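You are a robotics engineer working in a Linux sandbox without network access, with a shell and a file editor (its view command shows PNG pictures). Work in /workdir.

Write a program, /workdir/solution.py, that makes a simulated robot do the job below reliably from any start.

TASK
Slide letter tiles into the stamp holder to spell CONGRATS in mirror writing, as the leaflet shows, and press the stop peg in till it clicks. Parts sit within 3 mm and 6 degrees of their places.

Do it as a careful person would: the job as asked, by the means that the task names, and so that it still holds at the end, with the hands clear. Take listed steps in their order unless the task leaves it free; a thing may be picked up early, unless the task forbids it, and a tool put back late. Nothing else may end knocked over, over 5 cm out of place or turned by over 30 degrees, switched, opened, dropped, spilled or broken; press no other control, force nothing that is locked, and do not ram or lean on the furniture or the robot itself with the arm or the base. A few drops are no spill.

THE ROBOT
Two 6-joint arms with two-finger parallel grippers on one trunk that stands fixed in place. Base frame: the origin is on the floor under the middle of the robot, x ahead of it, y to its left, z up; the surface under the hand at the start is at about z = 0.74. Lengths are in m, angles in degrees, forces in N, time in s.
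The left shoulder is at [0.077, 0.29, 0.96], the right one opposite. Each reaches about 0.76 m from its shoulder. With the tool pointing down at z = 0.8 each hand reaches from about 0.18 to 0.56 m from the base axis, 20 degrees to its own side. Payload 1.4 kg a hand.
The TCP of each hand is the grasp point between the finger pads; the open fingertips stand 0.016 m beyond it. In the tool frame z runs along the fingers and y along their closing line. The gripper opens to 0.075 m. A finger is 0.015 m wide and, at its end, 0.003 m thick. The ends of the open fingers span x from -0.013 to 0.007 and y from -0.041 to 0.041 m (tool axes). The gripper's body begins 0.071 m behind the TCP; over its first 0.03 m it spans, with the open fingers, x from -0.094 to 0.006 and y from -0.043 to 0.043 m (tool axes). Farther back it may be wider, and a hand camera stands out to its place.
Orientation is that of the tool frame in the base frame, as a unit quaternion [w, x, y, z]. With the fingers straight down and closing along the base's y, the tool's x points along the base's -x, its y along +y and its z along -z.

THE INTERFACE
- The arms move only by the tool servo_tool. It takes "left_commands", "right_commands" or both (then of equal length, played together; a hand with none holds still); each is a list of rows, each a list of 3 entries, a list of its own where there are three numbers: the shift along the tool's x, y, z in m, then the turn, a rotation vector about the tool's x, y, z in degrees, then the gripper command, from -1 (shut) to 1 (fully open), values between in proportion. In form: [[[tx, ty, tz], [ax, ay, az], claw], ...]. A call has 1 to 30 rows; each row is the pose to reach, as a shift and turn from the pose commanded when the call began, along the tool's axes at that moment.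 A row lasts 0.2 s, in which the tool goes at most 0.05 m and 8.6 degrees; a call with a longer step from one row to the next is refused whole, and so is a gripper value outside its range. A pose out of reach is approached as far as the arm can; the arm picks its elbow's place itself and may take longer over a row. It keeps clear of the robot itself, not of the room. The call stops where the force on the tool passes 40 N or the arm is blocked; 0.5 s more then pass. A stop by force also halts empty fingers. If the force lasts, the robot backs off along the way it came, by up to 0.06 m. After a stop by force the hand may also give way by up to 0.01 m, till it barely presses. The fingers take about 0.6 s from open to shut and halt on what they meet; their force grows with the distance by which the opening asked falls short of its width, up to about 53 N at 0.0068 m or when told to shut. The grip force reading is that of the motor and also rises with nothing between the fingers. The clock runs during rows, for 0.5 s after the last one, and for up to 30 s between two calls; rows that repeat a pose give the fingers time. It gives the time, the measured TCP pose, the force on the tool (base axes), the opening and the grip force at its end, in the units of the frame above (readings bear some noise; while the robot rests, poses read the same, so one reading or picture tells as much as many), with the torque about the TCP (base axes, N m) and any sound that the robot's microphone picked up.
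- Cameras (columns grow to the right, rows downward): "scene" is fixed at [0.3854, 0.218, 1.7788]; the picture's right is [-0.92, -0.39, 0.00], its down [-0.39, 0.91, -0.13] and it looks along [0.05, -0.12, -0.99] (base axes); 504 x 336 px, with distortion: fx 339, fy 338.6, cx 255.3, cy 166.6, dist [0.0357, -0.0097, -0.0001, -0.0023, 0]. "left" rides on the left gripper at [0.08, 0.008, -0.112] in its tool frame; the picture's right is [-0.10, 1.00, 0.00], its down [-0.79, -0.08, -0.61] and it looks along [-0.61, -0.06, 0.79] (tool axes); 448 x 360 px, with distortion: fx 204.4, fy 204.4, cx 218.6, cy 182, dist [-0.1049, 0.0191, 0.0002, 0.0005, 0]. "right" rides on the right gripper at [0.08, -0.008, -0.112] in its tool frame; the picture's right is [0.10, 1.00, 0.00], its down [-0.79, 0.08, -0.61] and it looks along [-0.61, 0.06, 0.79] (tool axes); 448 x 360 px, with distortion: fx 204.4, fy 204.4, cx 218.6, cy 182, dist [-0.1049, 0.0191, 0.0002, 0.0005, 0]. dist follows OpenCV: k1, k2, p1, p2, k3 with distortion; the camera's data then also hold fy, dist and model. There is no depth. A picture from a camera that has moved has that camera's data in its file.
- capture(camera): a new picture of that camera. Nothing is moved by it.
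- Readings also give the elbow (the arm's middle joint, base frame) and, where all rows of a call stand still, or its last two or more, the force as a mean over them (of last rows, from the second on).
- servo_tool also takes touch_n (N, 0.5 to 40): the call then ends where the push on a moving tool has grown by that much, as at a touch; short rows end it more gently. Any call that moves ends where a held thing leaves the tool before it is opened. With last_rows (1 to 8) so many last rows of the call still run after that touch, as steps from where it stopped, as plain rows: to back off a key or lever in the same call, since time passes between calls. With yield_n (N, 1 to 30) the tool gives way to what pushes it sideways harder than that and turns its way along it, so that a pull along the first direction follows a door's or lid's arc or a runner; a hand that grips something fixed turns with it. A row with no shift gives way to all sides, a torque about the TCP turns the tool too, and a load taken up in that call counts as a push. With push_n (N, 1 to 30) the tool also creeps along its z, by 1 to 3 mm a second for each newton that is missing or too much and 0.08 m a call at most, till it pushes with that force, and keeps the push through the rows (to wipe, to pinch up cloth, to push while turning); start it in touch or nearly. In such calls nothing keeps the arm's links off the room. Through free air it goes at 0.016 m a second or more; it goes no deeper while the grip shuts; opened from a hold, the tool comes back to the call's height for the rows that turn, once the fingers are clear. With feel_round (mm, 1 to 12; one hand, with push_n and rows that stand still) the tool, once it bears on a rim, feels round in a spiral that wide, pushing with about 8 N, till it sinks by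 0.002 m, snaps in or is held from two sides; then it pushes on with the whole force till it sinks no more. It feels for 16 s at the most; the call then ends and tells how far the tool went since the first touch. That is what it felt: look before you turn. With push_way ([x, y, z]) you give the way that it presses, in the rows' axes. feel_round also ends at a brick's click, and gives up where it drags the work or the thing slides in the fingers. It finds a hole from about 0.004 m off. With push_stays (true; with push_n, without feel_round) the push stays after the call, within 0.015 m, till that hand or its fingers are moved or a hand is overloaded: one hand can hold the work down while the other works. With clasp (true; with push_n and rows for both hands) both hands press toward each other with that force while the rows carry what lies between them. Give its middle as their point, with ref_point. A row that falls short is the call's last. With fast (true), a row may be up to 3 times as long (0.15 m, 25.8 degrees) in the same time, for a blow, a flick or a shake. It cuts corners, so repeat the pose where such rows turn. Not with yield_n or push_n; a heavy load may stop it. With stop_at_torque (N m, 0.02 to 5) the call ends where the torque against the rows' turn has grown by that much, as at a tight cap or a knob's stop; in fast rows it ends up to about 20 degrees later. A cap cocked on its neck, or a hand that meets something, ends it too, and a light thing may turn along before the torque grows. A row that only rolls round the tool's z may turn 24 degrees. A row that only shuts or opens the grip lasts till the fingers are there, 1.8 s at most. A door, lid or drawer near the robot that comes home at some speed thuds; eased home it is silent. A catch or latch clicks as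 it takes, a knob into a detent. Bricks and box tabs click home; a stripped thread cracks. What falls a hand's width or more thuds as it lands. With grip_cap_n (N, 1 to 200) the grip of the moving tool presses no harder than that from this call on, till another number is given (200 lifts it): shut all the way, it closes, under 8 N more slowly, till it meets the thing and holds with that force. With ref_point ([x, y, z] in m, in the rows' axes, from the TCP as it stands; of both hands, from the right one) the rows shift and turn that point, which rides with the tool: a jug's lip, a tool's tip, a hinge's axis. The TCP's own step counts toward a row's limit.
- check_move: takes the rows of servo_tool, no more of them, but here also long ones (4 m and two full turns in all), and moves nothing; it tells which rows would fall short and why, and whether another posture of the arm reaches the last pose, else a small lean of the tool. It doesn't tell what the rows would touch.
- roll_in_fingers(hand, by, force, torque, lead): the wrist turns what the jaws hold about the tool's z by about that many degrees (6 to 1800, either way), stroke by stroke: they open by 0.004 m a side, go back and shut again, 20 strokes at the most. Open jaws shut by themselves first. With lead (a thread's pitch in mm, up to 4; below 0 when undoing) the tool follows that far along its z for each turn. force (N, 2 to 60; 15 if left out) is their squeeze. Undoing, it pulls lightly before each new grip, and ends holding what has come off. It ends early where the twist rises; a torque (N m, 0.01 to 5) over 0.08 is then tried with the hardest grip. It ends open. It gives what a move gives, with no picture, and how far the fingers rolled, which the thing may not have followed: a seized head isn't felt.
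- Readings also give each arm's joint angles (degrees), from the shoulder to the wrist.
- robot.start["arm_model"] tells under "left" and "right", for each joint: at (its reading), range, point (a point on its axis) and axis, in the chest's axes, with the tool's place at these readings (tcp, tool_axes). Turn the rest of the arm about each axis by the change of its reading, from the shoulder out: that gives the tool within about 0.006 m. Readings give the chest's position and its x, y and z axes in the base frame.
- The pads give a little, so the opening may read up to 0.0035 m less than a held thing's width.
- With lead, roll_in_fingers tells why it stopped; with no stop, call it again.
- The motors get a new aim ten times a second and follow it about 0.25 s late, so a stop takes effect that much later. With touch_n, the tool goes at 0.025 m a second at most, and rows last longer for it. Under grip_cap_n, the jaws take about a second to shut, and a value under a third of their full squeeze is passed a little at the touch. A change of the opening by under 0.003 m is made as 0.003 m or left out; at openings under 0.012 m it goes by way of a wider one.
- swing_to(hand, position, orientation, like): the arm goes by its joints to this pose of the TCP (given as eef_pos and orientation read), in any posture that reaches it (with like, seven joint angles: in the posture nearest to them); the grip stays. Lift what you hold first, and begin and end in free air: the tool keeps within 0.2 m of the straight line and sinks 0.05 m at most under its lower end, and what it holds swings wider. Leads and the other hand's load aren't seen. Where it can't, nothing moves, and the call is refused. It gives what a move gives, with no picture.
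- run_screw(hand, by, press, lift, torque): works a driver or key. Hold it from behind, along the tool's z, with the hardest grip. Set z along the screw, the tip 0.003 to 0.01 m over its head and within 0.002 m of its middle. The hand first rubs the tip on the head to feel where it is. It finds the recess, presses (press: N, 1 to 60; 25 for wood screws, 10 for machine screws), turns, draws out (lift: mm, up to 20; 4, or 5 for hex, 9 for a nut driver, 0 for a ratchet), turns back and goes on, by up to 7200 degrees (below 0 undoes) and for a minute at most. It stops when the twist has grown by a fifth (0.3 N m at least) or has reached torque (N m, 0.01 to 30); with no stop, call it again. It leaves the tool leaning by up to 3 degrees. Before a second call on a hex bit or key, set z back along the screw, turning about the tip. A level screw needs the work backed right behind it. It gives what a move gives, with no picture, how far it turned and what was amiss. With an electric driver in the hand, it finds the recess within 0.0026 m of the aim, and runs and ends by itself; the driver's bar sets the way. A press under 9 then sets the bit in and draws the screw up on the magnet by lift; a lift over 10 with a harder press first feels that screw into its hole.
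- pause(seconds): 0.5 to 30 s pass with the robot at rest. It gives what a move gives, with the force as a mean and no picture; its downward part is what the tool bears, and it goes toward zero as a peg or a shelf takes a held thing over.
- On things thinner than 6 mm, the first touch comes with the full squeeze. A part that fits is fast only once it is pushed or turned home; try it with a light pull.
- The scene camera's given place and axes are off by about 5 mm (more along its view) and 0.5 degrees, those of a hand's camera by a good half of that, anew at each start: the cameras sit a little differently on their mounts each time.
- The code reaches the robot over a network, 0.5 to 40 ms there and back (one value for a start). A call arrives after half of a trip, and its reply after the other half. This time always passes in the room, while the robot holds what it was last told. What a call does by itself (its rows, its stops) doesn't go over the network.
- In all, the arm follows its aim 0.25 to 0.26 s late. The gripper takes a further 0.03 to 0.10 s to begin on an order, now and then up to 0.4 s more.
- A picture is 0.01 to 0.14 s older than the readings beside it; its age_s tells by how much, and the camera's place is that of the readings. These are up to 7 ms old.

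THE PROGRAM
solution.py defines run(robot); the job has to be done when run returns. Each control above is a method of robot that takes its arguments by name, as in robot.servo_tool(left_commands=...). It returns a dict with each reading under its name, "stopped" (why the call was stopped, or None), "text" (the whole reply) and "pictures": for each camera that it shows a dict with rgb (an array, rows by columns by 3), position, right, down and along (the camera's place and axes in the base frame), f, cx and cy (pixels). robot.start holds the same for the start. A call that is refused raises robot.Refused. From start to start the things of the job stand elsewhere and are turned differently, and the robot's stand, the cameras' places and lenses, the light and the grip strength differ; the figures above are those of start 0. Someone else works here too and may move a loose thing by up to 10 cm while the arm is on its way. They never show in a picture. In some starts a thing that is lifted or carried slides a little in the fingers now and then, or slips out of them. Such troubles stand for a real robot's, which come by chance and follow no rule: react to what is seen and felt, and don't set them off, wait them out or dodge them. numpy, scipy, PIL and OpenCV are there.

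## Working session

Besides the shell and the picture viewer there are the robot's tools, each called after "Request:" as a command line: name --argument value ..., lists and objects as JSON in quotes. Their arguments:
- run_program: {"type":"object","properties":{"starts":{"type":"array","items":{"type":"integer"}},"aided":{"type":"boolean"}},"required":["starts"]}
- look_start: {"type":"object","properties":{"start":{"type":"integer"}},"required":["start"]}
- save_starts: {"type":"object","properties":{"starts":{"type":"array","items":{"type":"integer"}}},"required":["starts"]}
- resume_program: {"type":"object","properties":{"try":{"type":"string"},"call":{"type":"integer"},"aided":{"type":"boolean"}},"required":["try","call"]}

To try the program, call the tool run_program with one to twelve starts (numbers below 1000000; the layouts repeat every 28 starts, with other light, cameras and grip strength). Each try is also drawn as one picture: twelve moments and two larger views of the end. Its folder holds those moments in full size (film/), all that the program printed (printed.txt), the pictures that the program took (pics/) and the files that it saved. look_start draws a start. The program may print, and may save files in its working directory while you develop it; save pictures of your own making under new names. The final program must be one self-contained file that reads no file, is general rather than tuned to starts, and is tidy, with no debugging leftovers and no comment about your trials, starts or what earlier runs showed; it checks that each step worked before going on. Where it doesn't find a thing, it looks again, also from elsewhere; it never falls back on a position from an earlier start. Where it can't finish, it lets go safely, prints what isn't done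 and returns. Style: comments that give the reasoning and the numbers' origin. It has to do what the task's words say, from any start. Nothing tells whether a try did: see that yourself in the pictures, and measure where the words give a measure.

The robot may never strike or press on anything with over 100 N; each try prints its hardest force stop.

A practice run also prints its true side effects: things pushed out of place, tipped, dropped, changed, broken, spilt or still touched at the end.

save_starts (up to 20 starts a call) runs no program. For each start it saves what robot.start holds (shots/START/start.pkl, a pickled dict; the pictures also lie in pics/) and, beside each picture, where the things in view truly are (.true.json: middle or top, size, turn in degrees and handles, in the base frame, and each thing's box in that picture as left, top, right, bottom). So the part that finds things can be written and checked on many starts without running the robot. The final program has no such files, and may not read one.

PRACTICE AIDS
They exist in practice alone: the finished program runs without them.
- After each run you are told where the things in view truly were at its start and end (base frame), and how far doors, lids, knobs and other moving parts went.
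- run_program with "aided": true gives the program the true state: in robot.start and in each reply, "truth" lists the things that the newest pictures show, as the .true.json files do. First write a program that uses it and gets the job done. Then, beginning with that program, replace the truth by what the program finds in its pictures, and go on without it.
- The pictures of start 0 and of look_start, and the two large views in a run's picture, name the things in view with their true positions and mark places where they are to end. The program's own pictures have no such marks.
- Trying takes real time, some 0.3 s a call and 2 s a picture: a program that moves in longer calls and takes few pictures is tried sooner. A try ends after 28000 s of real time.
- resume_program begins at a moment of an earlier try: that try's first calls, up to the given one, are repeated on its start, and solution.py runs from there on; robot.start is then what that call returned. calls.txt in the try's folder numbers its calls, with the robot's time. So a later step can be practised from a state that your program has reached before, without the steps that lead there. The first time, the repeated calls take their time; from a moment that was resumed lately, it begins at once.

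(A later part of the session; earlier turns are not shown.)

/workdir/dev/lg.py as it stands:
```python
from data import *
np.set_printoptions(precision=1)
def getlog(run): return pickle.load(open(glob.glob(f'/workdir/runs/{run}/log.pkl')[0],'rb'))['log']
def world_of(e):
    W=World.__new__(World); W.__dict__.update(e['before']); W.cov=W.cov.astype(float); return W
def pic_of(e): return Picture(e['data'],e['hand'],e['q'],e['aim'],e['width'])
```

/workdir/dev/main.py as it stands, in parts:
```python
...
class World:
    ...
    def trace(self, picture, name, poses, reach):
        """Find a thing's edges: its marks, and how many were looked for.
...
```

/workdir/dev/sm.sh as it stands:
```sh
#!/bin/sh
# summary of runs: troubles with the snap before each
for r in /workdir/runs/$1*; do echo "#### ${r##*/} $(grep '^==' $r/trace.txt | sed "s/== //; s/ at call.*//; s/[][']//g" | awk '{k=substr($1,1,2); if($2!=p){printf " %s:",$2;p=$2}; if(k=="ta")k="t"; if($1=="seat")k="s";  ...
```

Request:
run_program --starts '[1,7,12,18]' --aided true

```text
start 1: the program ran to its end; ended at 790 s after 576 calls; force stops 0; side effects: none; picture: runs/021_start1/film.png
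truly, at the start (base frame, m): stamp holder middle [0.38, -0.078, 0.751], turned -137.0 degrees; letter s tile middle [0.554, -0.036, 0.752], turned -119.0 degrees; letter t tile middle [0.291, 0.021, 0.752], turned 179.0 degrees; letter a tile middle [0.339, 0.056, 0.752], turned 118.0 degrees; letter r tile middle [0.604, 0.027, 0.752], turned -130.0 degrees; letter g tile middle [0.529, 0.126, 0.752], turned 11.0 degrees; letter n tile middle [0.462, -0.111, 0.752], turned -164.0 degrees; letter o tile middle [0.213, -0.142, 0.752], turned 65.0 degrees; letter c tile middle [0.41, 0.062, 0.752], turned 165.0 degrees; teal stop peg middle [0.23, -0.263, 0.761], turned 147.0 degrees; letter y tile middle [0.332, -0.24, 0.752], turned -119.0 degrees; peg block middle [0.23, -0.263, 0.747], turned -123.0 degrees; letter e tile middle [0.516, 0.042, 0.752], turned -144.0 degrees; stamp leaflet middle [0.545, -0.334, 0.873], turned -127.0 degrees
truly, at the end (base frame, m): stamp holder middle [0.38, -0.078, 0.751], turned -137.0 degrees; letter s tile middle [0.445, -0.016, 0.766], turned -137.0 degrees; letter t tile middle [0.429, -0.031, 0.766], turned -137.0 degrees; letter a tile middle [0.413, -0.046, 0.766], turned -137.0 degrees; letter r tile middle [0.398, -0.061, 0.766], turned -137.0 degrees; letter g tile middle [0.382, -0.076, 0.766], turned -137.0 degrees; letter n tile middle [0.366, -0.091, 0.766], turned 43.0 degrees; letter o tile middle [0.35, -0.106, 0.766], turned 43.0 degrees; letter c tile middle [0.334, -0.121, 0.766], turned -137.0 degrees; teal stop peg middle [0.316, -0.138, 0.761], turned 174.0 degrees; stamp leaflet middle [0.545, -0.334, 0.873], turned -127.0 degrees; letter y tile middle [0.332, -0.24, 0.752], turned -119.0 degrees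; peg block middle [0.23, -0.263, 0.747], turned -123.0 degrees
truly, parts that move: pink box inner wall turns from 90 (shut) to 0 (open) degrees: -0 at the start, -0 to -0 on the way, -0 at the end

start 7: the program ran to its end; ended at 2751 s after 2832 calls; force stops 0; side effects: stamp stop is still touched; picture: runs/021_start7/film.png
truly, at the start (base frame, m): stamp holder middle [0.627, 0.096, 0.751], turned -31.0 degrees; letter s tile middle [0.464, -0.039, 0.752], turned -97.0 degrees; letter t tile middle [0.271, -0.117, 0.752], turned -110.0 degrees; letter a tile middle [0.533, -0.014, 0.752], turned -72.0 degrees; letter r tile middle [0.227, -0.025, 0.752], turned 124.0 degrees; letter g tile middle [0.395, 0.113, 0.752], turned -82.0 degrees; letter n tile middle [0.382, -0.114, 0.752], turned -140.0 degrees; letter o tile middle [0.39, -0.213, 0.752], turned 130.0 degrees; letter c tile middle [0.283, -0.054, 0.752], turned -84.0 degrees; teal stop peg middle [0.278, -0.275, 0.761], turned 145.0 degrees; letter e tile middle [0.516, 0.042, 0.752], turned -144.0 degrees; letter y tile middle [0.332, -0.24, 0.752], turned -119.0 degrees; peg block middle [0.278, -0.275, 0.747], turned -125.0 degrees
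truly, at the end (base frame, m): stamp holder middle [0.587, 0.101, 0.751], turned -30.0 degrees; letter s tile middle [0.508, 0.145, 0.766], turned -30.0 degrees; letter t tile middle [0.527, 0.135, 0.766], turned -30.0 degrees; letter a tile middle [0.546, 0.124, 0.766], turned -30.0 degrees; letter r tile middle [0.565, 0.113, 0.766], turned -30.0 degrees; letter g tile middle [0.584, 0.102, 0.766], turned -30.0 degrees; letter n tile middle [0.603, 0.091, 0.766], turned -30.0 degrees; letter o tile middle [0.622, 0.081, 0.766], turned 150.0 degrees; letter c tile middle [0.641, 0.069, 0.766], turned -30.0 degrees; teal stop peg middle [0.455, 0.334, 1.126], turned -131.0 degrees; peg block middle [0.279, -0.276, 0.747], turned -125.0 degrees; letter y tile middle [0.332, -0.24, 0.752], turned -119.0 degrees
truly, parts that move: pink box inner wall turns from 90 (shut) to 0 (open) degrees: -0 at the start, -0 to -0 on the way, -0 at the end
S is not where it should be
S stopped short of its place
holder is not where it should be
S stopped short of its place
S stopped short of its place
T stopped short of its place
A stopped short of its place
R stopped short of its place
G stopped short of its place
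the fingers missed N
N stopped short of its place
holder is not where it should be
peg did not go into its seat
peg did not go into its seat
peg did not go into its seat
peg did not go into its seat
peg did not go into its seat
peg did not go into its seat
peg did not go into its seat
Not done: peg

start 12: the program ran to its end; ended at 592 s after 387 calls; force stops 0; side effects: none; picture: runs/021_start12/film.png
truly, at the start (base frame, m): stamp holder middle [0.328, 0.013, 0.751], turned -148.0 degrees; letter s tile middle [0.572, -0.009, 0.752], turned -150.0 degrees; letter t tile middle [0.37, -0.079, 0.752], turned 179.0 degrees; letter a tile middle [0.206, -0.076, 0.752], turned 8.0 degrees; letter r tile middle [0.469, -0.235, 0.752], turned 68.0 degrees; letter g tile middle [0.49, -0.084, 0.752], turned 104.0 degrees; letter n tile middle [0.44, -0.141, 0.752], turned -129.0 degrees; letter o tile middle [0.524, -0.202, 0.752], turned 51.0 degrees; letter c tile middle [0.447, 0.176, 0.752], turned 38.0 degrees; teal stop peg middle [0.188, -0.203, 0.761], turned 169.0 degrees; letter y tile middle [0.332, -0.24, 0.752], turned -119.0 degrees; peg block middle [0.188, -0.203, 0.747], turned -101.0 degrees; letter e tile middle [0.516, 0.042, 0.752], turned -144.0 degrees; stamp leaflet middle [0.637, -0.297, 0.873], turned -132.0 degrees
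truly, at the end (base frame, m): stamp holder middle [0.385, 0.036, 0.751], turned -148.0 degrees; letter s tile middle [0.462, 0.083, 0.766], turned -148.0 degrees; letter t tile middle [0.443, 0.072, 0.766], turned -148.0 degrees; letter a tile middle [0.206, -0.076, 0.752], turned 8.0 degrees; letter r tile middle [0.469, -0.235, 0.752], turned 68.0 degrees; letter g tile middle [0.49, -0.084, 0.752], turned 104.0 degrees; letter n tile middle [0.44, -0.141, 0.752], turned -129.0 degrees; letter o tile middle [0.524, -0.202, 0.752], turned 51.0 degrees; letter c tile middle [0.447, 0.176, 0.752], turned 38.0 degrees; teal stop peg middle [0.188, -0.203, 0.761], turned 169.0 degrees; letter y tile middle [0.332, -0.24, 0.752], turned -119.0 degrees; peg block middle [0.188, -0.203, 0.747], turned -101.0 degrees
holder is not where it should be
A is not where it should be
A is not where it should be
A is not where it should be
A is not where it should be
A is not where it should be
A is not where it should be
A is not where it should be
A is not where it should be
Not done: A, R, G, N, O, C, peg

start 18: the program ran to its end; ended at 794 s after 483 calls; force stops 0; side effects: none; picture: runs/021_start18/film.png
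truly, at the start (base frame, m): stamp holder middle [0.41, 0.071, 0.751], turned -121.0 degrees; letter s tile middle [0.66, 0.102, 0.752], turned -164.0 degrees; letter t tile middle [0.355, -0.107, 0.752], turned 30.0 degrees; letter a tile middle [0.477, -0.084, 0.752], turned -100.0 degrees; letter r tile middle [0.601, -0.05, 0.752], turned 24.0 degrees; letter g tile middle [0.178, -0.203, 0.752], turned 159.0 degrees; letter n tile middle [0.407, -0.059, 0.752], turned 130.0 degrees; letter o tile middle [0.606, 0.266, 0.752], turned -91.0 degrees; letter c tile middle [0.708, 0.134, 0.752], turned 42.0 degrees; teal stop peg middle [0.229, -0.16, 0.761], turned 112.0 degrees; letter y tile middle [0.403, -0.17, 0.752], turned -119.0 degrees; peg block middle [0.229, -0.16, 0.747], turned -158.0 degrees; letter e tile middle [0.587, 0.113, 0.752], turned -144.0 degrees; red velvet bar middle [0.187, -0.364, 0.753], turned -126.0 degrees
truly, at the end (base frame, m): stamp holder middle [0.41, 0.072, 0.751], turned -121.0 degrees; letter s tile middle [0.455, 0.149, 0.766], turned 59.0 degrees; letter t tile middle [0.445, 0.13, 0.766], turned -121.0 degrees; letter a tile middle [0.434, 0.111, 0.766], turned -121.0 degrees; letter r tile middle [0.423, 0.092, 0.766], turned -121.0 degrees; letter g tile middle [0.178, -0.203, 0.752], turned 159.0 degrees; letter n tile middle [0.407, -0.059, 0.752], turned 130.0 degrees; letter o tile middle [0.606, 0.266, 0.752], turned -91.0 degrees; letter c tile middle [0.708, 0.134, 0.752], turned 42.0 degrees; teal stop peg middle [0.229, -0.16, 0.761], turned 112.0 degrees; red velvet bar middle [0.187, -0.364, 0.753], turned -126.0 degrees; peg block middle [0.229, -0.16, 0.747], turned -158.0 degrees; letter y tile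 middle [0.403, -0.17, 0.752], turned -119.0 degrees
truly, parts that move: pink box inner wall turns from 90 (shut) to 0 (open) degrees: -0 at the start, -0 to -0 on the way, -0 at the end; pink box wall top turns from 90 (shut) to 0 (open) degrees: -0 at the start, -0 to -0 on the way, -0 at the end; pink box front wall turns from 90 (shut) to 0 (open) degrees: -0 at the start, -0 to -0 on the way, -0 at the end; pink box left front ear turns from 90 (shut) to 0 (open) degrees: -0 at the start, -0 to -0 on the way, -0 at the end
G is not where it should be
G is not where it should be
G is not where it should be
G is not where it should be
G is not where it should be
G is not where it should be
G is not where it should be
G is not where it should be
Not done: G, N, O, C, peg
```

```bash
cd /workdir; sh dev/sm.sh 021 | cut -c1-210
```

```text
#### 021_start1 su,dr, S:t,s,p, T:t,s,p, A:t,s,p, R:t,s,p, G:t,s,p, N:t,s,p, O:t,s,p, C:t,s,p, peg:t,s,lo,
   wall 20.8 [70.7 70.7  0. ] 615.3065729493492 second 6.6 holder [64.2 64.8 80.3] missing set()
  call 569 servo_tool ['heard: snap']
end {}
cpu 43 calls 576
#### 021_start12 su,dr,re,su,dr, S:t,s,p, T:t,s,p, A:t, :re, A:t, :re, A:se,t, :re, A:se,t, :re, A:se,t, :re, A:se,t, :re, A:t, :re, A:se,t, :re,
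   wall 20.2 [70.7 70.7  0. ] 618.2476756581317 second 6.7 holder [68.5 69.2 83.9] missing set()
 72 clasp r holder w74.7 share 0.11 h 0.11 est [ 0. 0. 0. 0. 0. -0.] true [0. 0.] z0 yaw0 tilt0 << holder is not where it should be
   wall 19.3 [70.7 70.7  0. ] 618.958328051455 second 6.6 holder [71.6 72.2 88.3] missing set()
 275 clasp l A w53.9 share 0.00 h 1.00 est [210.9 0.8 0. 0. 0. 155.8] true [211.2 0.1] z0 yaw156 tilt0 << A is not where it should be
 283 clasp l A w53.9 share 0.00 h 0.83 est [210.9 1.1 0. 0. 0. 155.9] true [211.2 0.1] z0 yaw156 tilt0 << A is not where it should be
 301 clasp l A w53.9 share 0.00 h 0.93 est [211.4 1. 0. 0. 0. 155.8] true [211.2 0.1] z0 yaw156 tilt0 << A is not where it should be
 319 clasp l A w53.9 share 0.00 h 0.93 est [211. 1. 0. 0. 0. 155.3] true [211.2 0.1] z0 yaw156 tilt0 << A is not where it should be
 332 clasp l A w53.9 share 0.00 h 0.75 est [210.9 0.6 0. 0. 0. 156.5] true [211.2 0.1] z0 yaw156 tilt0 << A is not where it should be
 351 clasp l A w53.9 share 0.00 h 1.00 est [210.9 1.4 0. 0. 0. 156.6] true [211.2 0.1] z0 yaw156 tilt0 << A is not where it should be
 359 clasp l A w53.9 share 0.00 h 0.77 est [211. 1. 0. 0. 0. 156.6] true [211.2 0.1] z0 yaw156 tilt0 << A is not where it should be
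 379 clasp l A w53.9 share 0.00 h 0.83 est [211.2 0.7 0. 0. 0. 156.1] true [211.2 0.1] z0 yaw156 tilt0 << A is not where it should be
end {'holder': [57.0, 23.0, 0.0]}
cpu 39 calls 387
#### 021_start18 su,dr, S:se,t,s,p, T:t,s,p, A:t,s,p, R:t,s,st,t,s,p, G:t,dr, :re, G:se,t,dr, :re, G:se,t,dr, :re, G:se,t,dr, :re, G:se, :re, G:t,dr, :re, G:se,t,dr, :re, G:se,t,dr, :re,
   wall 15.3 [71.9 69.5  0. ] 715.7561101870031 second 8.2 holder [68.9 70.1 83.7] missing {'S', 'O', 'C'}
 307 alight l G w54.1 share 0.00 h 0.81 est [354.4 -59.5 0. 0. 0. -81. ] true [355.2 -57.2] z0 yaw-80 tilt0 << G is not where it should be
 333 alight l G w54.1 share 0.00 h 0.81 est [355.3 -58.7 0. 0. 0. -79.4] true [355.2 -57.2] z0 yaw-80 tilt0 << G is not where it should be
 355 alight l G w54.1 share 0.00 h 0.82 est [354.7 -59.9 0. 0. 0. -80.7] true [355.2 -57.2] z0 yaw-80 tilt0 << G is not where it should be
 383 alight l G w54.1 share 0.00 h 0.79 est [354.7 -59.9 0. 0. 0. -80.9] true [355.2 -57.2] z0 yaw-80 tilt0 << G is not where it should be
 404 search l G w54.1 share -1.00 h 1.00 est [354.9 -59.6 0. 0. 0. -79. ] true [355.2 -57.2] z0 yaw-80 tilt0 << G is not where it should be
 414 alight l G w54.1 share 0.00 h 0.81 est [355.6 -58.9 0. 0. 0. -79. ] true [355.2 -57.2] z0 yaw-80 tilt0 << G is not where it should be
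 452 alight l G w54.1 share 0.00 h 0.77 est [354.8 -60.1 0. 0. 0. -80.6] true [355.2 -57.2] z0 yaw-80 tilt0 << G is not where it should be
 475 alight l G w54.1 share 0.00 h 0.77 est [355.5 -60. 0. 0. 0. -82. ] true [355.2 -57.2] z0 yaw-80 tilt0 << G is not where it should be
end {}
cpu 42 calls 483
#### 021_start7 su,dr, S:t,s,p, :re, S:se,p, :re, S:t,s,p, :re,su, S:p, :re, S:t,s,p, :re, S:p, T:t,s,p, :re, T:p, A:t,s,p, :re, A:p, R:t,s,st,t,s,p, :re, R:p, G:t,s,st,t,s,p, :re, G:p, N:t, :re, N:se,t,s,p, :r
   wall 16.3 [70.7 70.7  0. ] 603.4684223398003 second 6.9 holder [69.5 70.2 77.6] missing set()
 142 slide l S w54.0 share 0.51 h 0.60 est [104.1 -1.1 14. 0. 0. 0.3] true [103.9 -1.8] z14 yaw0 tilt0 << S is not where it should be
 177 slide l S w53.6 share 1.00 h 0.88 est [103.2 -0.8 14. 0. 0. 0.3] true [103.1 -2.3] z14 yaw0 tilt0 << S stopped short of its place
 216 slide l S w54.0 share 0.64 h 0.38 est [103.9 -0.9 14. 0. 0. 0. ] true [101.2 -1.1] z14 yaw6 tilt0 << holder is not where it should be
   wall 16.6 [69.5 71.9  0. ] 596.8668728720448 second 7.0 holder [68.  70.5 74.4] missing set()
 317 slide l S w53.6 share 0.92 h 0.93 est [96.1 -0. 14. 0. 0. 1.1] true [96.3 -0.4] z14 yaw10 tilt0 << S stopped short of its place
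 380 slide l S w53.6 share 1.00 h 0.86 est [-84.9 -0. 14. 0. 0. -0.1] true [-84.6 -0. ] z14 yaw0 tilt0 << S stopped short of its place
 459 slide l T w54.0 share 1.00 h 0.90 est [-59.3 -0.2 14. 0. 0. 0.7] true [-59.5 0.2] z14 yaw2 tilt0 << T stopped short of its place
 540 slide l A w53.8 share 0.70 h 0.90 est [-38.9 -0.2 14. 0. 0. 1.7] true [-38.9 0.1] z14 yaw2 tilt0 << A stopped short of its place
 644 slide l R w54.4 share 0.93 h 0.83 est [-15.6 -0.1 14. 0. 0. -1.3] true [-16.1 0.2] z14 yaw-2 tilt0 << R stopped short of its place
 739 slide l G w54.4 share 0.94 h 0.83 est [ 5.4 -0. 14. 0. 0. -0.4] true [ 5. -0.7] z14 yaw-2 tilt0 << G stopped short of its place
 792 clasp l N w54.2 share 0.65 h -1.00 est [ -71.9 -287.8 0. -0. -0. -110.9] true [ -75.1 -287.4] z0 yaw-111 tilt0 << the fingers missed N
 868 slide l N w54.2 share 1.00 h 0.79 est [26.3 0.2 14. 0. 0. -1.8] true [25.5 -0.7] z14 yaw-3 tilt0 << N stopped short of its place
1062 seat l peg w20.4 share 0.83 h 0.57 est [93.7 -0. 14.2 -0.2 -2.8 0.2] true [84.2 0.1] z12 yaw-124 tilt6 << holder is not where it should be
   wall 16.7 [70.7 70.7  0. ] 604.0467510643994 second 6.6 holder [51.4 59.7 68.7] missing set()
  call 1138 servo_tool ['left hand out of reach, approached as far as the arm can: row 24 (row 24: the arm would meet the other arm; short by 0.018 m and 1.0 degrees)']
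  call 1142 servo_tool ['left hand out of reach, approached as far as the arm can: row 1 (row 1: the arm would meet the other arm; short by 0.005 m and 1.0 degrees)']
  call 1146 servo_tool ['left hand out of reach, approached as far as the arm can: row 1 (row 1: the arm would meet the other arm; short by 0.03 m and 1.0 degrees)']
  call 1148 servo_tool ['left hand out of reach, approached as far as the arm can: row 1 (row 1: the arm would meet the other arm; short by 0.03 m and 1.0 degrees)']
  call 1150 servo_tool ['left hand out of reach, approached as far as the arm can: row 1 (row 1: the arm would meet the other arm; short by 0.03 m and 1.0 degrees)']
  call 1152 servo_tool ['left hand out of reach, approached as far as the arm can: row 1 (row 1: the arm would meet the other arm; short by 0.03 m and 1.0 degrees)']
  call 1154 servo_tool ['left hand out of reach, approached as far as the arm can: row 1 (row 1: the arm would meet the other arm; short by 0.031 m and 1.0 degrees)']
  call 1156 servo_tool ['left hand out of reach, approached as far as the arm can: row 1 (row 1: the arm would meet the other arm; short by 0.031 m and 1.0 degrees)']
  call 1158 servo_tool ['left hand out of reach, approached as far as the arm can: row 1 (row 1: the arm would meet the other arm; short by 0.032 m and 1.0 degrees)']
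  call 1160 servo_tool ['left hand out of reach, approached as far as the arm can: row 1 (row 1: the arm would meet the other arm; short by 0.033 m and 1.0 degrees)']
  call 1164 servo_tool ['left hand out of reach, approached as far as the arm can: row 1 (row 1: the arm would meet the other arm; short by 0.029 m and 1.0 degrees)']
  call 1166 servo_tool ['left hand out of reach, approached as far as the arm can: row 1 (row 1: the arm would meet the other arm; short by 0.03 m and 1.0 degrees)']
  call 1168 servo_tool ['left hand out of reach, approached as far as the arm can: row 1 (row 1: the arm would meet the other arm; short by 0.03 m and 1.0 degrees)']
  call 1170 servo_tool ['left hand out of reach, approached as far as the arm can: row 1 (row 1: the arm would meet the other arm; short by 0.032 m and 1.0 degrees)']
  call 1172 servo_tool ['left hand out of reach, approached as far as the arm can: row 1 (row 1: the arm would meet the other arm; short by 0.033 m and 1.0 degrees)']
  call 1174 servo_tool ['left hand out of reach, approached as far as the arm can: row 1 (row 1: the arm would meet the other arm; short by 0.033 m and 1.0 degrees)']
  call 1176 servo_tool ['left hand out of reach, approached as far as the arm can: row 1 (row 1: the arm would meet the other arm; short by 0.033 m and 1.0 degrees)']
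  call 1178 servo_tool ['left hand out of reach, approached as far as the arm can: row 1 (row 1: the arm would meet the other arm; short by 0.034 m and 2.0 degrees)']
  call 1182 servo_tool ['left hand out of reach, approached as far as the arm can: row 1 (row 1: the arm would meet the other arm; short by 0.031 m and 1.0 degrees)']
  call 1184 servo_tool ['left hand out of reach, approached as far as the arm can: row 1 (row 1: the arm would meet the other arm; short by 0.031 m and 1.0 degrees)']
  call 1186 servo_tool ['left hand out of reach, approached as far as the arm can: row 1 (row 1: the arm would meet the other arm; short by 0.031 m and 1.0 degrees)']
  call 1188 servo_tool ['left hand out of reach, approached as far as the arm can: row 1 (row 1: the arm would meet the other arm; short by 0.032 m and 1.0 degrees)']
  call 1190 servo_tool ['left hand out of reach, approached as far as the arm can: row 1 (row 1: the arm would meet the other arm; short by 0.033 m and 1.0 degrees)']
  call 1192 servo_tool ['left hand out of reach, approached as far as the arm can: row 1 (row 1: the arm would meet the other arm; short by 0.034 m and 1.0 degrees)']
  call 1194 servo_tool ['left hand out of reach, approached as far as the arm can: row 1 (row 1: the arm would meet the other arm; short by 0.033 m and 1.0 degrees)']
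  call 1196 servo_tool ['left hand out of reach, approached as far as the arm can: row 1 (row 1: the arm would meet the other arm; short by 0.034 m and 1.0 degrees)']
  call 1200 servo_tool ['left hand out of reach, approached as far as the arm can: row 1 (row 1: the arm would meet the other arm; short by 0.031 m and 1.0 degrees)']
  call 1202 servo_tool ['left hand out of reach, approached as far as the arm can: row 1 (row 1: the arm would meet the other arm; short by 0.031 m and 1.0 degrees)']
  call 1204 servo_tool ['left hand out of reach, approached as far as the arm can: row 1 (row 1: the arm would meet the other arm; short by 0.032 m and 1.0 degrees)']
  call 1206 servo_tool ['left hand out of reach, approached as far as the arm can: row 1 (row 1: the arm would meet the other arm; short by 0.033 m and 1.0 degrees)']
  call 1208 servo_tool ['left hand out of reach, approached as far as the arm can: row 1 (row 1: the arm would meet the other arm; short by 0.032 m and 1.0 degrees)']
  call 1210 servo_tool ['left hand out of reach, approached as far as the arm can: row 1 (row 1: the arm would meet the other arm; short by 0.034 m and 1.0 degrees)']
  call 1212 servo_tool ['left hand out of reach, approached as far as the arm can: row 1 (row 1: the arm would meet the other arm; short by 0.035 m and 1.0 degrees)']
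  call 1214 servo_tool ['left hand out of reach, approached as far as the arm can: row 1 (row 1: the arm would meet the other arm; short by 0.035 m and 1.0 degrees)']
  call 1216 servo_tool ['left hand out of reach, approached as far as the arm can: row 1 (row 1: the arm would meet the other arm; short by 0.006 m and 1.0 degrees)']
  call 1220 servo_tool ['left hand out of reach, approached as far as the arm can: row 1 (row 1: the arm would meet the other arm; short by 0.009 m and 1.0 degrees)']
  call 1224 servo_tool ['left hand out of reach, approached as far as the arm can: row 1 (row 1: the arm would meet the other arm; short by 0.032 m and 1.0 degrees)']
  call 1226 servo_tool ['left hand out of reach, approached as far as the arm can: row 1 (row 1: the arm would meet the other arm; short by 0.032 m and 1.0 degrees)']
  call 1228 servo_tool ['left hand out of reach, approached as far as the arm can: row 1 (row 1: the arm would meet the other arm; short by 0.033 m and 1.0 degrees)']
  call 1230 servo_tool ['left hand out of reach, approached as far as the arm can: row 1 (row 1: the arm would meet the other arm; short by 0.033 m and 1.0 degrees)']
  call 1232 servo_tool ['left hand out of reach, approached as far as the arm can: row 1 (row 1: the arm would meet the other arm; short by 0.033 m and 1.0 degrees)']
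  call 1234 servo_tool ['left hand out of reach, approached as far as the arm can: row 1 (row 1: the arm would meet the other arm; short by 0.033 m and 1.0 degrees)']
  call 1236 servo_tool ['left hand out of reach, approached as far as the arm can: row 1 (row 1: the arm would meet the other arm; short by 0.034 m and 1.0 degrees)']
  call 1238 servo_tool ['left hand out of reach, approached as far as the arm can: row 1 (row 1: the arm would meet the other arm; short by 0.035 m and 1.0 degrees)']
  call 1242 servo_tool ['left hand out of reach, approached as far as the arm can: row 1 (row 1: the arm would meet the other arm; short by 0.032 m and 1.0 degrees)']
  call 1244 servo_tool ['left hand out of reach, approached as far as the arm can: row 1 (row 1: the arm would meet the other arm; short by 0.032 m and 1.0 degrees)']
  call 1246 servo_tool ['left hand out of reach, approached as far as the arm can: row 1 (row 1: the arm would meet the other arm; short by 0.032 m and 1.0 degrees)']
  call 1248 servo_tool ['left hand out of reach, approached as far as the arm can: row 1 (row 1: the arm would meet the other arm; short by 0.033 m and 1.0 degrees)']
  call 1250 servo_tool ['left hand out of reach, approached as far as the arm can: row 1 (row 1: the arm would meet the other arm; short by 0.033 m and 1.0 degrees)']
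  call 1252 servo_tool ['left hand out of reach, approached as far as the arm can: row 1 (row 1: the arm would meet the other arm; short by 0.034 m and 1.0 degrees)']
  call 1254 servo_tool ['left hand out of reach, approached as far as the arm can: row 1 (row 1: the arm would meet the other arm; short by 0.034 m and 1.0 degrees)']
  call 1256 servo_tool ['left hand out of reach, approached as far as the arm can: row 1 (row 1: the arm would meet the other arm; short by 0.036 m and 1.0 degrees)']
  call 1260 servo_tool ['left hand out of reach, approached as far as the arm can: row 1 (row 1: the arm would meet the other arm; short by 0.032 m and 1.0 degrees)']
  call 1262 servo_tool ['left hand out of reach, approached as far as the arm can: row 1 (row 1: the arm would meet the other arm; short by 0.032 m and 1.0 degrees)']
  call 1264 servo_tool ['left hand out of reach, approached as far as the arm can: row 1 (row 1: the arm would meet the other arm; short by 0.034 m and 1.0 degrees)']
  call 1266 servo_tool ['left hand out of reach, approached as far as the arm can: row 1 (row 1: the arm would meet the other arm; short by 0.034 m and 1.0 degrees)']
  call 1268 servo_tool ['left hand out of reach, approached as far as the arm can: row 1 (row 1: the arm would meet the other arm; short by 0.034 m and 1.0 degrees)']
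  call 1270 servo_tool ['left hand out of reach, approached as far as the arm can: row 1 (row 1: the arm would meet the other arm; short by 0.035 m and 1.0 degrees)']
< truncated lines 107-642 >
...d out of reach, approached as far as the arm can: row 1 (row 1: the arm would meet the other arm; short by 0.036 m and 1.0 degrees)']
  call 2551 servo_tool ['left hand out of reach, approached as far as the arm can: row 1 (row 1: the arm would meet the other arm; short by 0.037 m and 1.0 degrees)']
  call 2553 servo_tool ['left hand out of reach, approached as far as the arm can: row 1 (row 1: the arm would meet the other arm; short by 0.037 m and 1.0 degrees)']
  call 2555 servo_tool ['left hand out of reach, approached as far as the arm can: row 1 (row 1: the arm would meet the other arm; short by 0.036 m and 1.0 degrees)']
  call 2557 servo_tool ['left hand out of reach, approached as far as the arm can: row 1 (row 1: the arm would meet the other arm; short by 0.037 m and 1.0 degrees)']
  call 2561 servo_tool ['left hand out of reach, approached as far as the arm can: row 1 (row 1: the arm would meet the other arm; short by 0.035 m and 1.0 degrees)']
  call 2563 servo_tool ['left hand out of reach, approached as far as the arm can: row 1 (row 1: the arm would meet the other arm; short by 0.036 m and 1.0 degrees)']
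  call 2565 servo_tool ['left hand out of reach, approached as far as the arm can: row 1 (row 1: the arm would meet the other arm; short by 0.036 m and 1.0 degrees)']
  call 2567 servo_tool ['left hand out of reach, approached as far as the arm can: row 1 (row 1: the arm would meet the other arm; short by 0.036 m and 1.0 degrees)']
  call 2569 servo_tool ['left hand out of reach, approached as far as the arm can: row 1 (row 1: the arm would meet the other arm; short by 0.037 m and 1.0 degrees)']
  call 2571 servo_tool ['left hand out of reach, approached as far as the arm can: row 1 (row 1: the arm would meet the other arm; short by 0.038 m and 1.0 degrees)']
  call 2573 servo_tool ['left hand out of reach, approached as far as the arm can: row 1 (row 1: the arm would meet the other arm; short by 0.037 m and 1.0 degrees)']
  call 2575 servo_tool ['left hand out of reach, approached as far as the arm can: row 1 (row 1: the arm would meet the other arm; short by 0.037 m and 1.0 degrees)']
  call 2579 servo_tool ['left hand out of reach, approached as far as the arm can: row 1 (row 1: the arm would meet the other arm; short by 0.036 m and 1.0 degrees)']
  call 2581 servo_tool ['left hand out of reach, approached as far as the arm can: row 1 (row 1: the arm would meet the other arm; short by 0.036 m and 1.0 degrees)']
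  call 2583 servo_tool ['left hand out of reach, approached as far as the arm can: row 1 (row 1: the arm would meet the other arm; short by 0.036 m and 1.0 degrees)']
  call 2585 servo_tool ['left hand out of reach, approached as far as the arm can: row 1 (row 1: the arm would meet the other arm; short by 0.037 m and 1.0 degrees)']
  call 2587 servo_tool ['left hand out of reach, approached as far as the arm can: row 1 (row 1: the arm would meet the other arm; short by 0.037 m and 1.0 degrees)']
  call 2589 servo_tool ['left hand out of reach, approached as far as the arm can: row 1 (row 1: the arm would meet the other arm; short by 0.038 m and 1.0 degrees)']
  call 2591 servo_tool ['left hand out of reach, approached as far as the arm can: row 1 (row 1: the arm would meet the other arm; short by 0.037 m and 1.0 degrees)']
  call 2593 servo_tool ['left hand out of reach, approached as far as the arm can: row 1 (row 1: the arm would meet the other arm; short by 0.037 m and 1.0 degrees)']
  call 2597 servo_tool ['left hand out of reach, approached as far as the arm can: row 1 (row 1: the arm would meet the other arm; short by 0.034 m and 1.0 degrees)']
  call 2599 servo_tool ['left hand out of reach, approached as far as the arm can: row 1 (row 1: the arm would meet the other arm; short by 0.034 m and 1.0 degrees)']
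  call 2601 servo_tool ['left hand out of reach, approached as far as the arm can: row 1 (row 1: the arm would meet the other arm; short by 0.034 m and 1.0 degrees)']
  call 2603 servo_tool ['left hand out of reach, approached as far as the arm can: row 1 (row 1: the arm would meet the other arm; short by 0.035 m and 1.0 degrees)']
  call 2605 servo_tool ['left hand out of reach, approached as far as the arm can: row 1 (row 1: the arm would meet the other arm; short by 0.036 m and 1.0 degrees)']
  call 2607 servo_tool ['left hand out of reach, approached as far as the arm can: row 1 (row 1: the arm would meet the other arm; short by 0.035 m and 1.0 degrees)']
  call 2609 servo_tool ['left hand out of reach, approached as far as the arm can: row 1 (row 1: the arm would meet the other arm; short by 0.036 m and 1.0 degrees)']
  call 2611 servo_tool ['left hand out of reach, approached as far as the arm can: row 1 (row 1: the arm would meet the other arm; short by 0.037 m and 1.0 degrees)']
  call 2613 servo_tool ['left hand out of reach, approached as far as the arm can: row 1 (row 1: the arm would meet the other arm; short by 0.011 m and 2.0 degrees)']
2616 seat l peg w20.4 share 0.94 h 0.73 est [ 14.1 16.3 127. 0.1 -0.1 8.9] true [11.6 15.9] z126 yaw-114 tilt6 << peg did not go into its seat
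  call 2627 servo_tool ['left hand out of reach, approached as far as the arm can: row 2 (row 2: the arm would meet the other arm; short by 0.026 m and 3.0 degrees)']
  call 2631 servo_tool ['left hand out of reach, approached as far as the arm can: row 1 (row 1: the arm would meet the other arm; short by 0.015 m and 2.0 degrees)']
  call 2635 servo_tool ['left hand out of reach, approached as far as the arm can: row 1 (row 1: the arm would meet the other arm; short by 0.036 m and 1.0 degrees)']
  call 2637 servo_tool ['left hand out of reach, approached as far as the arm can: row 1 (row 1: the arm would meet the other arm; short by 0.036 m and 1.0 degrees)']
  call 2639 servo_tool ['left hand out of reach, approached as far as the arm can: row 1 (row 1: the arm would meet the other arm; short by 0.036 m and 1.0 degrees)']
  call 2641 servo_tool ['left hand out of reach, approached as far as the arm can: row 1 (row 1: the arm would meet the other arm; short by 0.036 m and 1.0 degrees)']
  call 2643 servo_tool ['left hand out of reach, approached as far as the arm can: row 1 (row 1: the arm would meet the other arm; short by 0.037 m and 1.0 degrees)']
  call 2645 servo_tool ['left hand out of reach, approached as far as the arm can: row 1 (row 1: the arm would meet the other arm; short by 0.037 m and 1.0 degrees)']
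  call 2647 servo_tool ['left hand out of reach, approached as far as the arm can: row 1 (row 1: the arm would meet the other arm; short by 0.038 m and 1.0 degrees)']
  call 2649 servo_tool ['left hand out of reach, approached as far as the arm can: row 1 (row 1: the arm would meet the other arm; short by 0.038 m and 1.0 degrees)']
  call 2653 servo_tool ['left hand out of reach, approached as far as the arm can: row 1 (row 1: the arm would meet the other arm; short by 0.036 m and 1.0 degrees)']
  call 2655 servo_tool ['left hand out of reach, approached as far as the arm can: row 1 (row 1: the arm would meet the other arm; short by 0.036 m and 1.0 degrees)']
  call 2657 servo_tool ['left hand out of reach, approached as far as the arm can: row 1 (row 1: the arm would meet the other arm; short by 0.036 m and 1.0 degrees)']
  call 2659 servo_tool ['left hand out of reach, approached as far as the arm can: row 1 (row 1: the arm would meet the other arm; short by 0.036 m and 1.0 degrees)']
  call 2661 servo_tool ['left hand out of reach, approached as far as the arm can: row 1 (row 1: the arm would meet the other arm; short by 0.037 m and 1.0 degrees)']
  call 2663 servo_tool ['left hand out of reach, approached as far as the arm can: row 1 (row 1: the arm would meet the other arm; short by 0.037 m and 1.0 degrees)']
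  call 2665 servo_tool ['left hand out of reach, approached as far as the arm can: row 1 (row 1: the arm would meet the other arm; short by 0.038 m and 1.0 degrees)']
  call 2667 servo_tool ['left hand out of reach, approached as far as the arm can: row 1 (row 1: the arm would meet the other arm; short by 0.038 m and 1.0 degrees)']
  call 2671 servo_tool ['left hand out of reach, approached as far as the arm can: row 1 (row 1: the arm would meet the other arm; short by 0.035 m and 1.0 degrees)']
  call 2673 servo_tool ['left hand out of reach, approached as far as the arm can: row 1 (row 1: the arm would meet the other arm; short by 0.035 m and 1.0 degrees)']
  call 2675 servo_tool ['left hand out of reach, approached as far as the arm can: row 1 (row 1: the arm would meet the other arm; short by 0.036 m and 1.0 degrees)']
  call 2677 servo_tool ['left hand out of reach, approached as far as the arm can: row 1 (row 1: the arm would meet the other arm; short by 0.037 m and 1.0 degrees)']
  call 2679 servo_tool ['left hand out of reach, approached as far as the arm can: row 1 (row 1: the arm would meet the other arm; short by 0.037 m and 1.0 degrees)']
  call 2681 servo_tool ['left hand out of reach, approached as far as the arm can: row 1 (row 1: the arm would meet the other arm; short by 0.037 m and 1.0 degrees)']
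  call 2683 servo_tool ['left hand out of reach, approached as far as the arm can: row 1 (row 1: the arm would meet the other arm; short by 0.037 m and 1.0 degrees)']
  call 2685 servo_tool ['left hand out of reach, approached as far as the arm can: row 1 (row 1: the arm would meet the other arm; short by 0.037 m and 1.0 degrees)']
  call 2689 servo_tool ['left hand out of reach, approached as far as the arm can: row 1 (row 1: the arm would meet the other arm; short by 0.035 m and 1.0 degrees)']
  call 2691 servo_tool ['left hand out of reach, approached as far as the arm can: row 1 (row 1: the arm would meet the other arm; short by 0.035 m and 1.0 degrees)']
  call 2693 servo_tool ['left hand out of reach, approached as far as the arm can: row 1 (row 1: the arm would meet the other arm; short by 0.036 m and 1.0 degrees)']
  call 2695 servo_tool ['left hand out of reach, approached as far as the arm can: row 1 (row 1: the arm would meet the other arm; short by 0.036 m and 1.0 degrees)']
  call 2697 servo_tool ['left hand out of reach, approached as far as the arm can: row 1 (row 1: the arm would meet the other arm; short by 0.037 m and 1.0 degrees)']
  call 2699 servo_tool ['left hand out of reach, approached as far as the arm can: row 1 (row 1: the arm would meet the other arm; short by 0.038 m and 1.0 degrees)']
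  call 2701 servo_tool ['left hand out of reach, approached as far as the arm can: row 1 (row 1: the arm would meet the other arm; short by 0.038 m and 1.0 degrees)']
  call 2703 servo_tool ['left hand out of reach, approached as far as the arm can: row 1 (row 1: the arm would meet the other arm; short by 0.038 m and 1.0 degrees)']
  call 2705 servo_tool ['left hand out of reach, approached as far as the arm can: row 1 (row 1: the arm would meet the other arm; short by 0.012 m and 2.0 degrees)']
  call 2709 servo_tool ['left hand out of reach, approached as far as the arm can: row 1 (row 1: the arm would meet the other arm; short by 0.015 m and 2.0 degrees)']
  call 2713 servo_tool ['left hand out of reach, approached as far as the arm can: row 1 (row 1: the arm would meet the other arm; short by 0.036 m and 1.0 degrees)']
  call 2715 servo_tool ['left hand out of reach, approached as far as the arm can: row 1 (row 1: the arm would meet the other arm; short by 0.035 m and 1.0 degrees)']
  call 2717 servo_tool ['left hand out of reach, approached as far as the arm can: row 1 (row 1: the arm would meet the other arm; short by 0.036 m and 1.0 degrees)']
  call 2719 servo_tool ['left hand out of reach, approached as far as the arm can: row 1 (row 1: the arm would meet the other arm; short by 0.037 m and 1.0 degrees)']
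  call 2721 servo_tool ['left hand out of reach, approached as far as the arm can: row 1 (row 1: the arm would meet the other arm; short by 0.036 m and 1.0 degrees)']
  call 2723 servo_tool ['left hand out of reach, approached as far as the arm can: row 1 (row 1: the arm would meet the other arm; short by 0.037 m and 1.0 degrees)']
  call 2725 servo_tool ['left hand out of reach, approached as far as the arm can: row 1 (row 1: the arm would meet the other arm; short by 0.038 m and 1.0 degrees)']
  call 2727 servo_tool ['left hand out of reach, approached as far as the arm can: row 1 (row 1: the arm would meet the other arm; short by 0.038 m and 1.0 degrees)']
  call 2731 servo_tool ['left hand out of reach, approached as far as the arm can: row 1 (row 1: the arm would meet the other arm; short by 0.036 m and 1.0 degrees)']
  call 2733 servo_tool ['left hand out of reach, approached as far as the arm can: row 1 (row 1: the arm would meet the other arm; short by 0.035 m and 1.0 degrees)']
  call 2735 servo_tool ['left hand out of reach, approached as far as the arm can: row 1 (row 1: the arm would meet the other arm; short by 0.037 m and 1.0 degrees)']
  call 2737 servo_tool ['left hand out of reach, approached as far as the arm can: row 1 (row 1: the arm would meet the other arm; short by 0.036 m and 1.0 degrees)']
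  call 2739 servo_tool ['left hand out of reach, approached as far as the arm can: row 1 (row 1: the arm would meet the other arm; short by 0.037 m and 1.0 degrees)']
  call 2741 servo_tool ['left hand out of reach, approached as far as the arm can: row 1 (row 1: the arm would meet the other arm; short by 0.037 m and 1.0 degrees)']
  call 2743 servo_tool ['left hand out of reach, approached as far as the arm can: row 1 (row 1: the arm would meet the other arm; short by 0.037 m and 1.0 degrees)']
  call 2745 servo_tool ['left hand out of reach, approached as far as the arm can: row 1 (row 1: the arm would meet the other arm; short by 0.038 m and 1.0 degrees)']
  call 2749 servo_tool ['left hand out of reach, approached as far as the arm can: row 1 (row 1: the arm would meet the other arm; short by 0.035 m and 1.0 degrees)']
  call 2751 servo_tool ['left hand out of reach, approached as far as the arm can: row 1 (row 1: the arm would meet the other arm; short by 0.005 m and 0.0 degrees)']
2817 seat l peg w20.4 share 0.94 h 0.86 est [ -1.4 39.6 131.8 -0.8 3.5 5.4] true [-2.8 38.8] z130 yaw-118 tilt9 << peg did not go into its seat
  call 2828 servo_tool ['left hand out of reach, approached as far as the arm can: row 6 (row 6: the arm would meet the other arm; short by 0.015 m and 2.0 degrees)']
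  call 2830 servo_tool ['left hand out of reach, approached as far as the arm can: row 9 (row 9: joint 4 at its end (1 is at the shoulder); short by 0.027 m and 3.0 degre
2827 recover r w0.0  << stopped in row 10 (left hand): the arm 
  call 2831 servo_tool ['the left forearm leant on something, up to 8 N', 'stops so far: 1']
  call 2832 swing_to ['stops so far: 1']
end {'holder': [-40.0, 5.0, 0.0]}
cpu 100 calls 2832
```

```bash
cd /workdir/dev; cat > sm.sh <<'EOF'
#!/bin/sh
# summary of runs: troubles with the snap before each
for r in /workdir/runs/$1*; do echo "#### ${r##*/} $(grep '^==' $r/trace.txt | sed "s/== //; s/ at call.*//; s/[][']//g" | awk '{k=substr($1,1,2); if($2!=p&&$2!=""){printf " %s:",$2;p=$2}; if(k=="ta")k="t"; if($1=="seat")k="s"; if(k=="sl")k="p"; if($1=="draw_holder")k="H"; printf "%s,", k}' | cut -c1-330)"; grep -v '^==' $r/trace.txt | awk '/^!!/{print substr(prev,1,140) " <<" substr($0,11,40)} /^  call/{if(c++<4)print substr($0,1,150)} /Error|^cpu|^end|Refused/{if(!/^!!/)print substr($0,1,150)} /^ *[0-9]/{prev=$0; sub(/ F \[.*/,"",prev); gsub(/  +/," ",prev)}' | awk '{if(n++<16||/^cpu|^end/)print}' | sed 's/ is not where it should be/ ?/; s/ of its place//'; done
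EOF
cat show.py full.py; python full.py 021_start12 275 283; cp m.png m1.png; python full.py 021_start18 307 404; python - <<'EOF'
import cv2,numpy as np
a,b=cv2.imread('/workdir/dev/m1.png'),cv2.imread('/workdir/dev/m.png'); print(a.shape,b.shape); cv2.imwrite('/workdir/dev/m.png',np.vstack([a,b]))
EOF
```

```text
from lg import *
import cv2
# usage: show.py run n1 n2 ...   draws the sought edges of the named thing (green: found, red: missed)
def panel(e,sc=5,half=45,name=None):
    W=world_of(e); P=pic_of(e); sh=W.update(P); name=name or e['name']
    poses=W.in_camera(P,W.x); rgb=np.asarray(e['data']['rgb'],np.uint8)[...,::-1]
    c=P.project(apply(poses[name],np.array([[0,0,10.]])))[0] if name in poses else P.size/2
    M=np.array([[-sc,0,sc*(half+c[0])],[0,-sc,sc*(half+c[1])]],float)
    raw=cv2.warpAffine(rgb,M,(2*half*sc,2*half*sc),flags=cv2.INTER_CUBIC); im=raw.copy()
    def dot(p,col,r=2):
        for u in p: cv2.circle(im,tuple(np.round(M@[*u,1]).astype(int)),r,col,-1)
    for n in poses:
        for kind,pts,sp in W.outline(P,n,poses): dot(P.project(apply(poses[n],pts)),(0,0,255) if n==name else (0,128,255),3 if n==name else 2)
        m,s=W.trace(P,n,poses,0)
        if s: dot(m[2],(0,255,0))
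    cv2.putText(im,f"{e['n']} {e['where']} {name} {sh.get(name,-1):.2f}",(4,16),0,0.55,(0,255,255),1)
    return np.vstack([raw,im])
if __name__=='__main__':
    ims=[]
    for a in sys.argv[1:]:
        if '_' in a: L={e['n']:e for e in getlog(a) if e['kind']=='snap'}
        else: ims.append(panel(L[int(a)]))
    cv2.imwrite('/workdir/dev/m.png',np.hstack(ims))
from lg import *
import cv2
# whole pictures with the believed edges (before the update)
ims=[]
for a in sys.argv[1:]:
    if '_' in a: L={e['n']:e for e in getlog(a) if e['kind']=='snap'}; continue
    e=L[int(a)]; W=world_of(e); P=pic_of(e); poses=W.in_camera(P,W.x)
    im=cv2.resize((255*(np.asarray(e['data']['rgb'])[...,::-1]/255.)**0.6).astype(np.uint8),None,fx=2,fy=2,interpolation=cv2.INTER_CUBIC)
    for n in poses:
        for kind,pts,sp in W.outline(P,n,poses):
            for u in P.project(apply(poses[n],pts)): cv2.circle(im,tuple(np.round(2*u+.5).astype(int)),1,(0,255,0),-1)
    im=im[::-1,::-1].copy(); cv2.putText(im,a,(4,20),0,0.7,(0,255,255),2); ims.append(im)
if len(ims)%2: ims.append(ims[0]*0)
cv2.imwrite('m.png',np.vstack([np.hstack(ims[i:i+2]) for i in range(0,len(ims),2)]))
(720, 1792, 3) (720, 1792, 3)
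```

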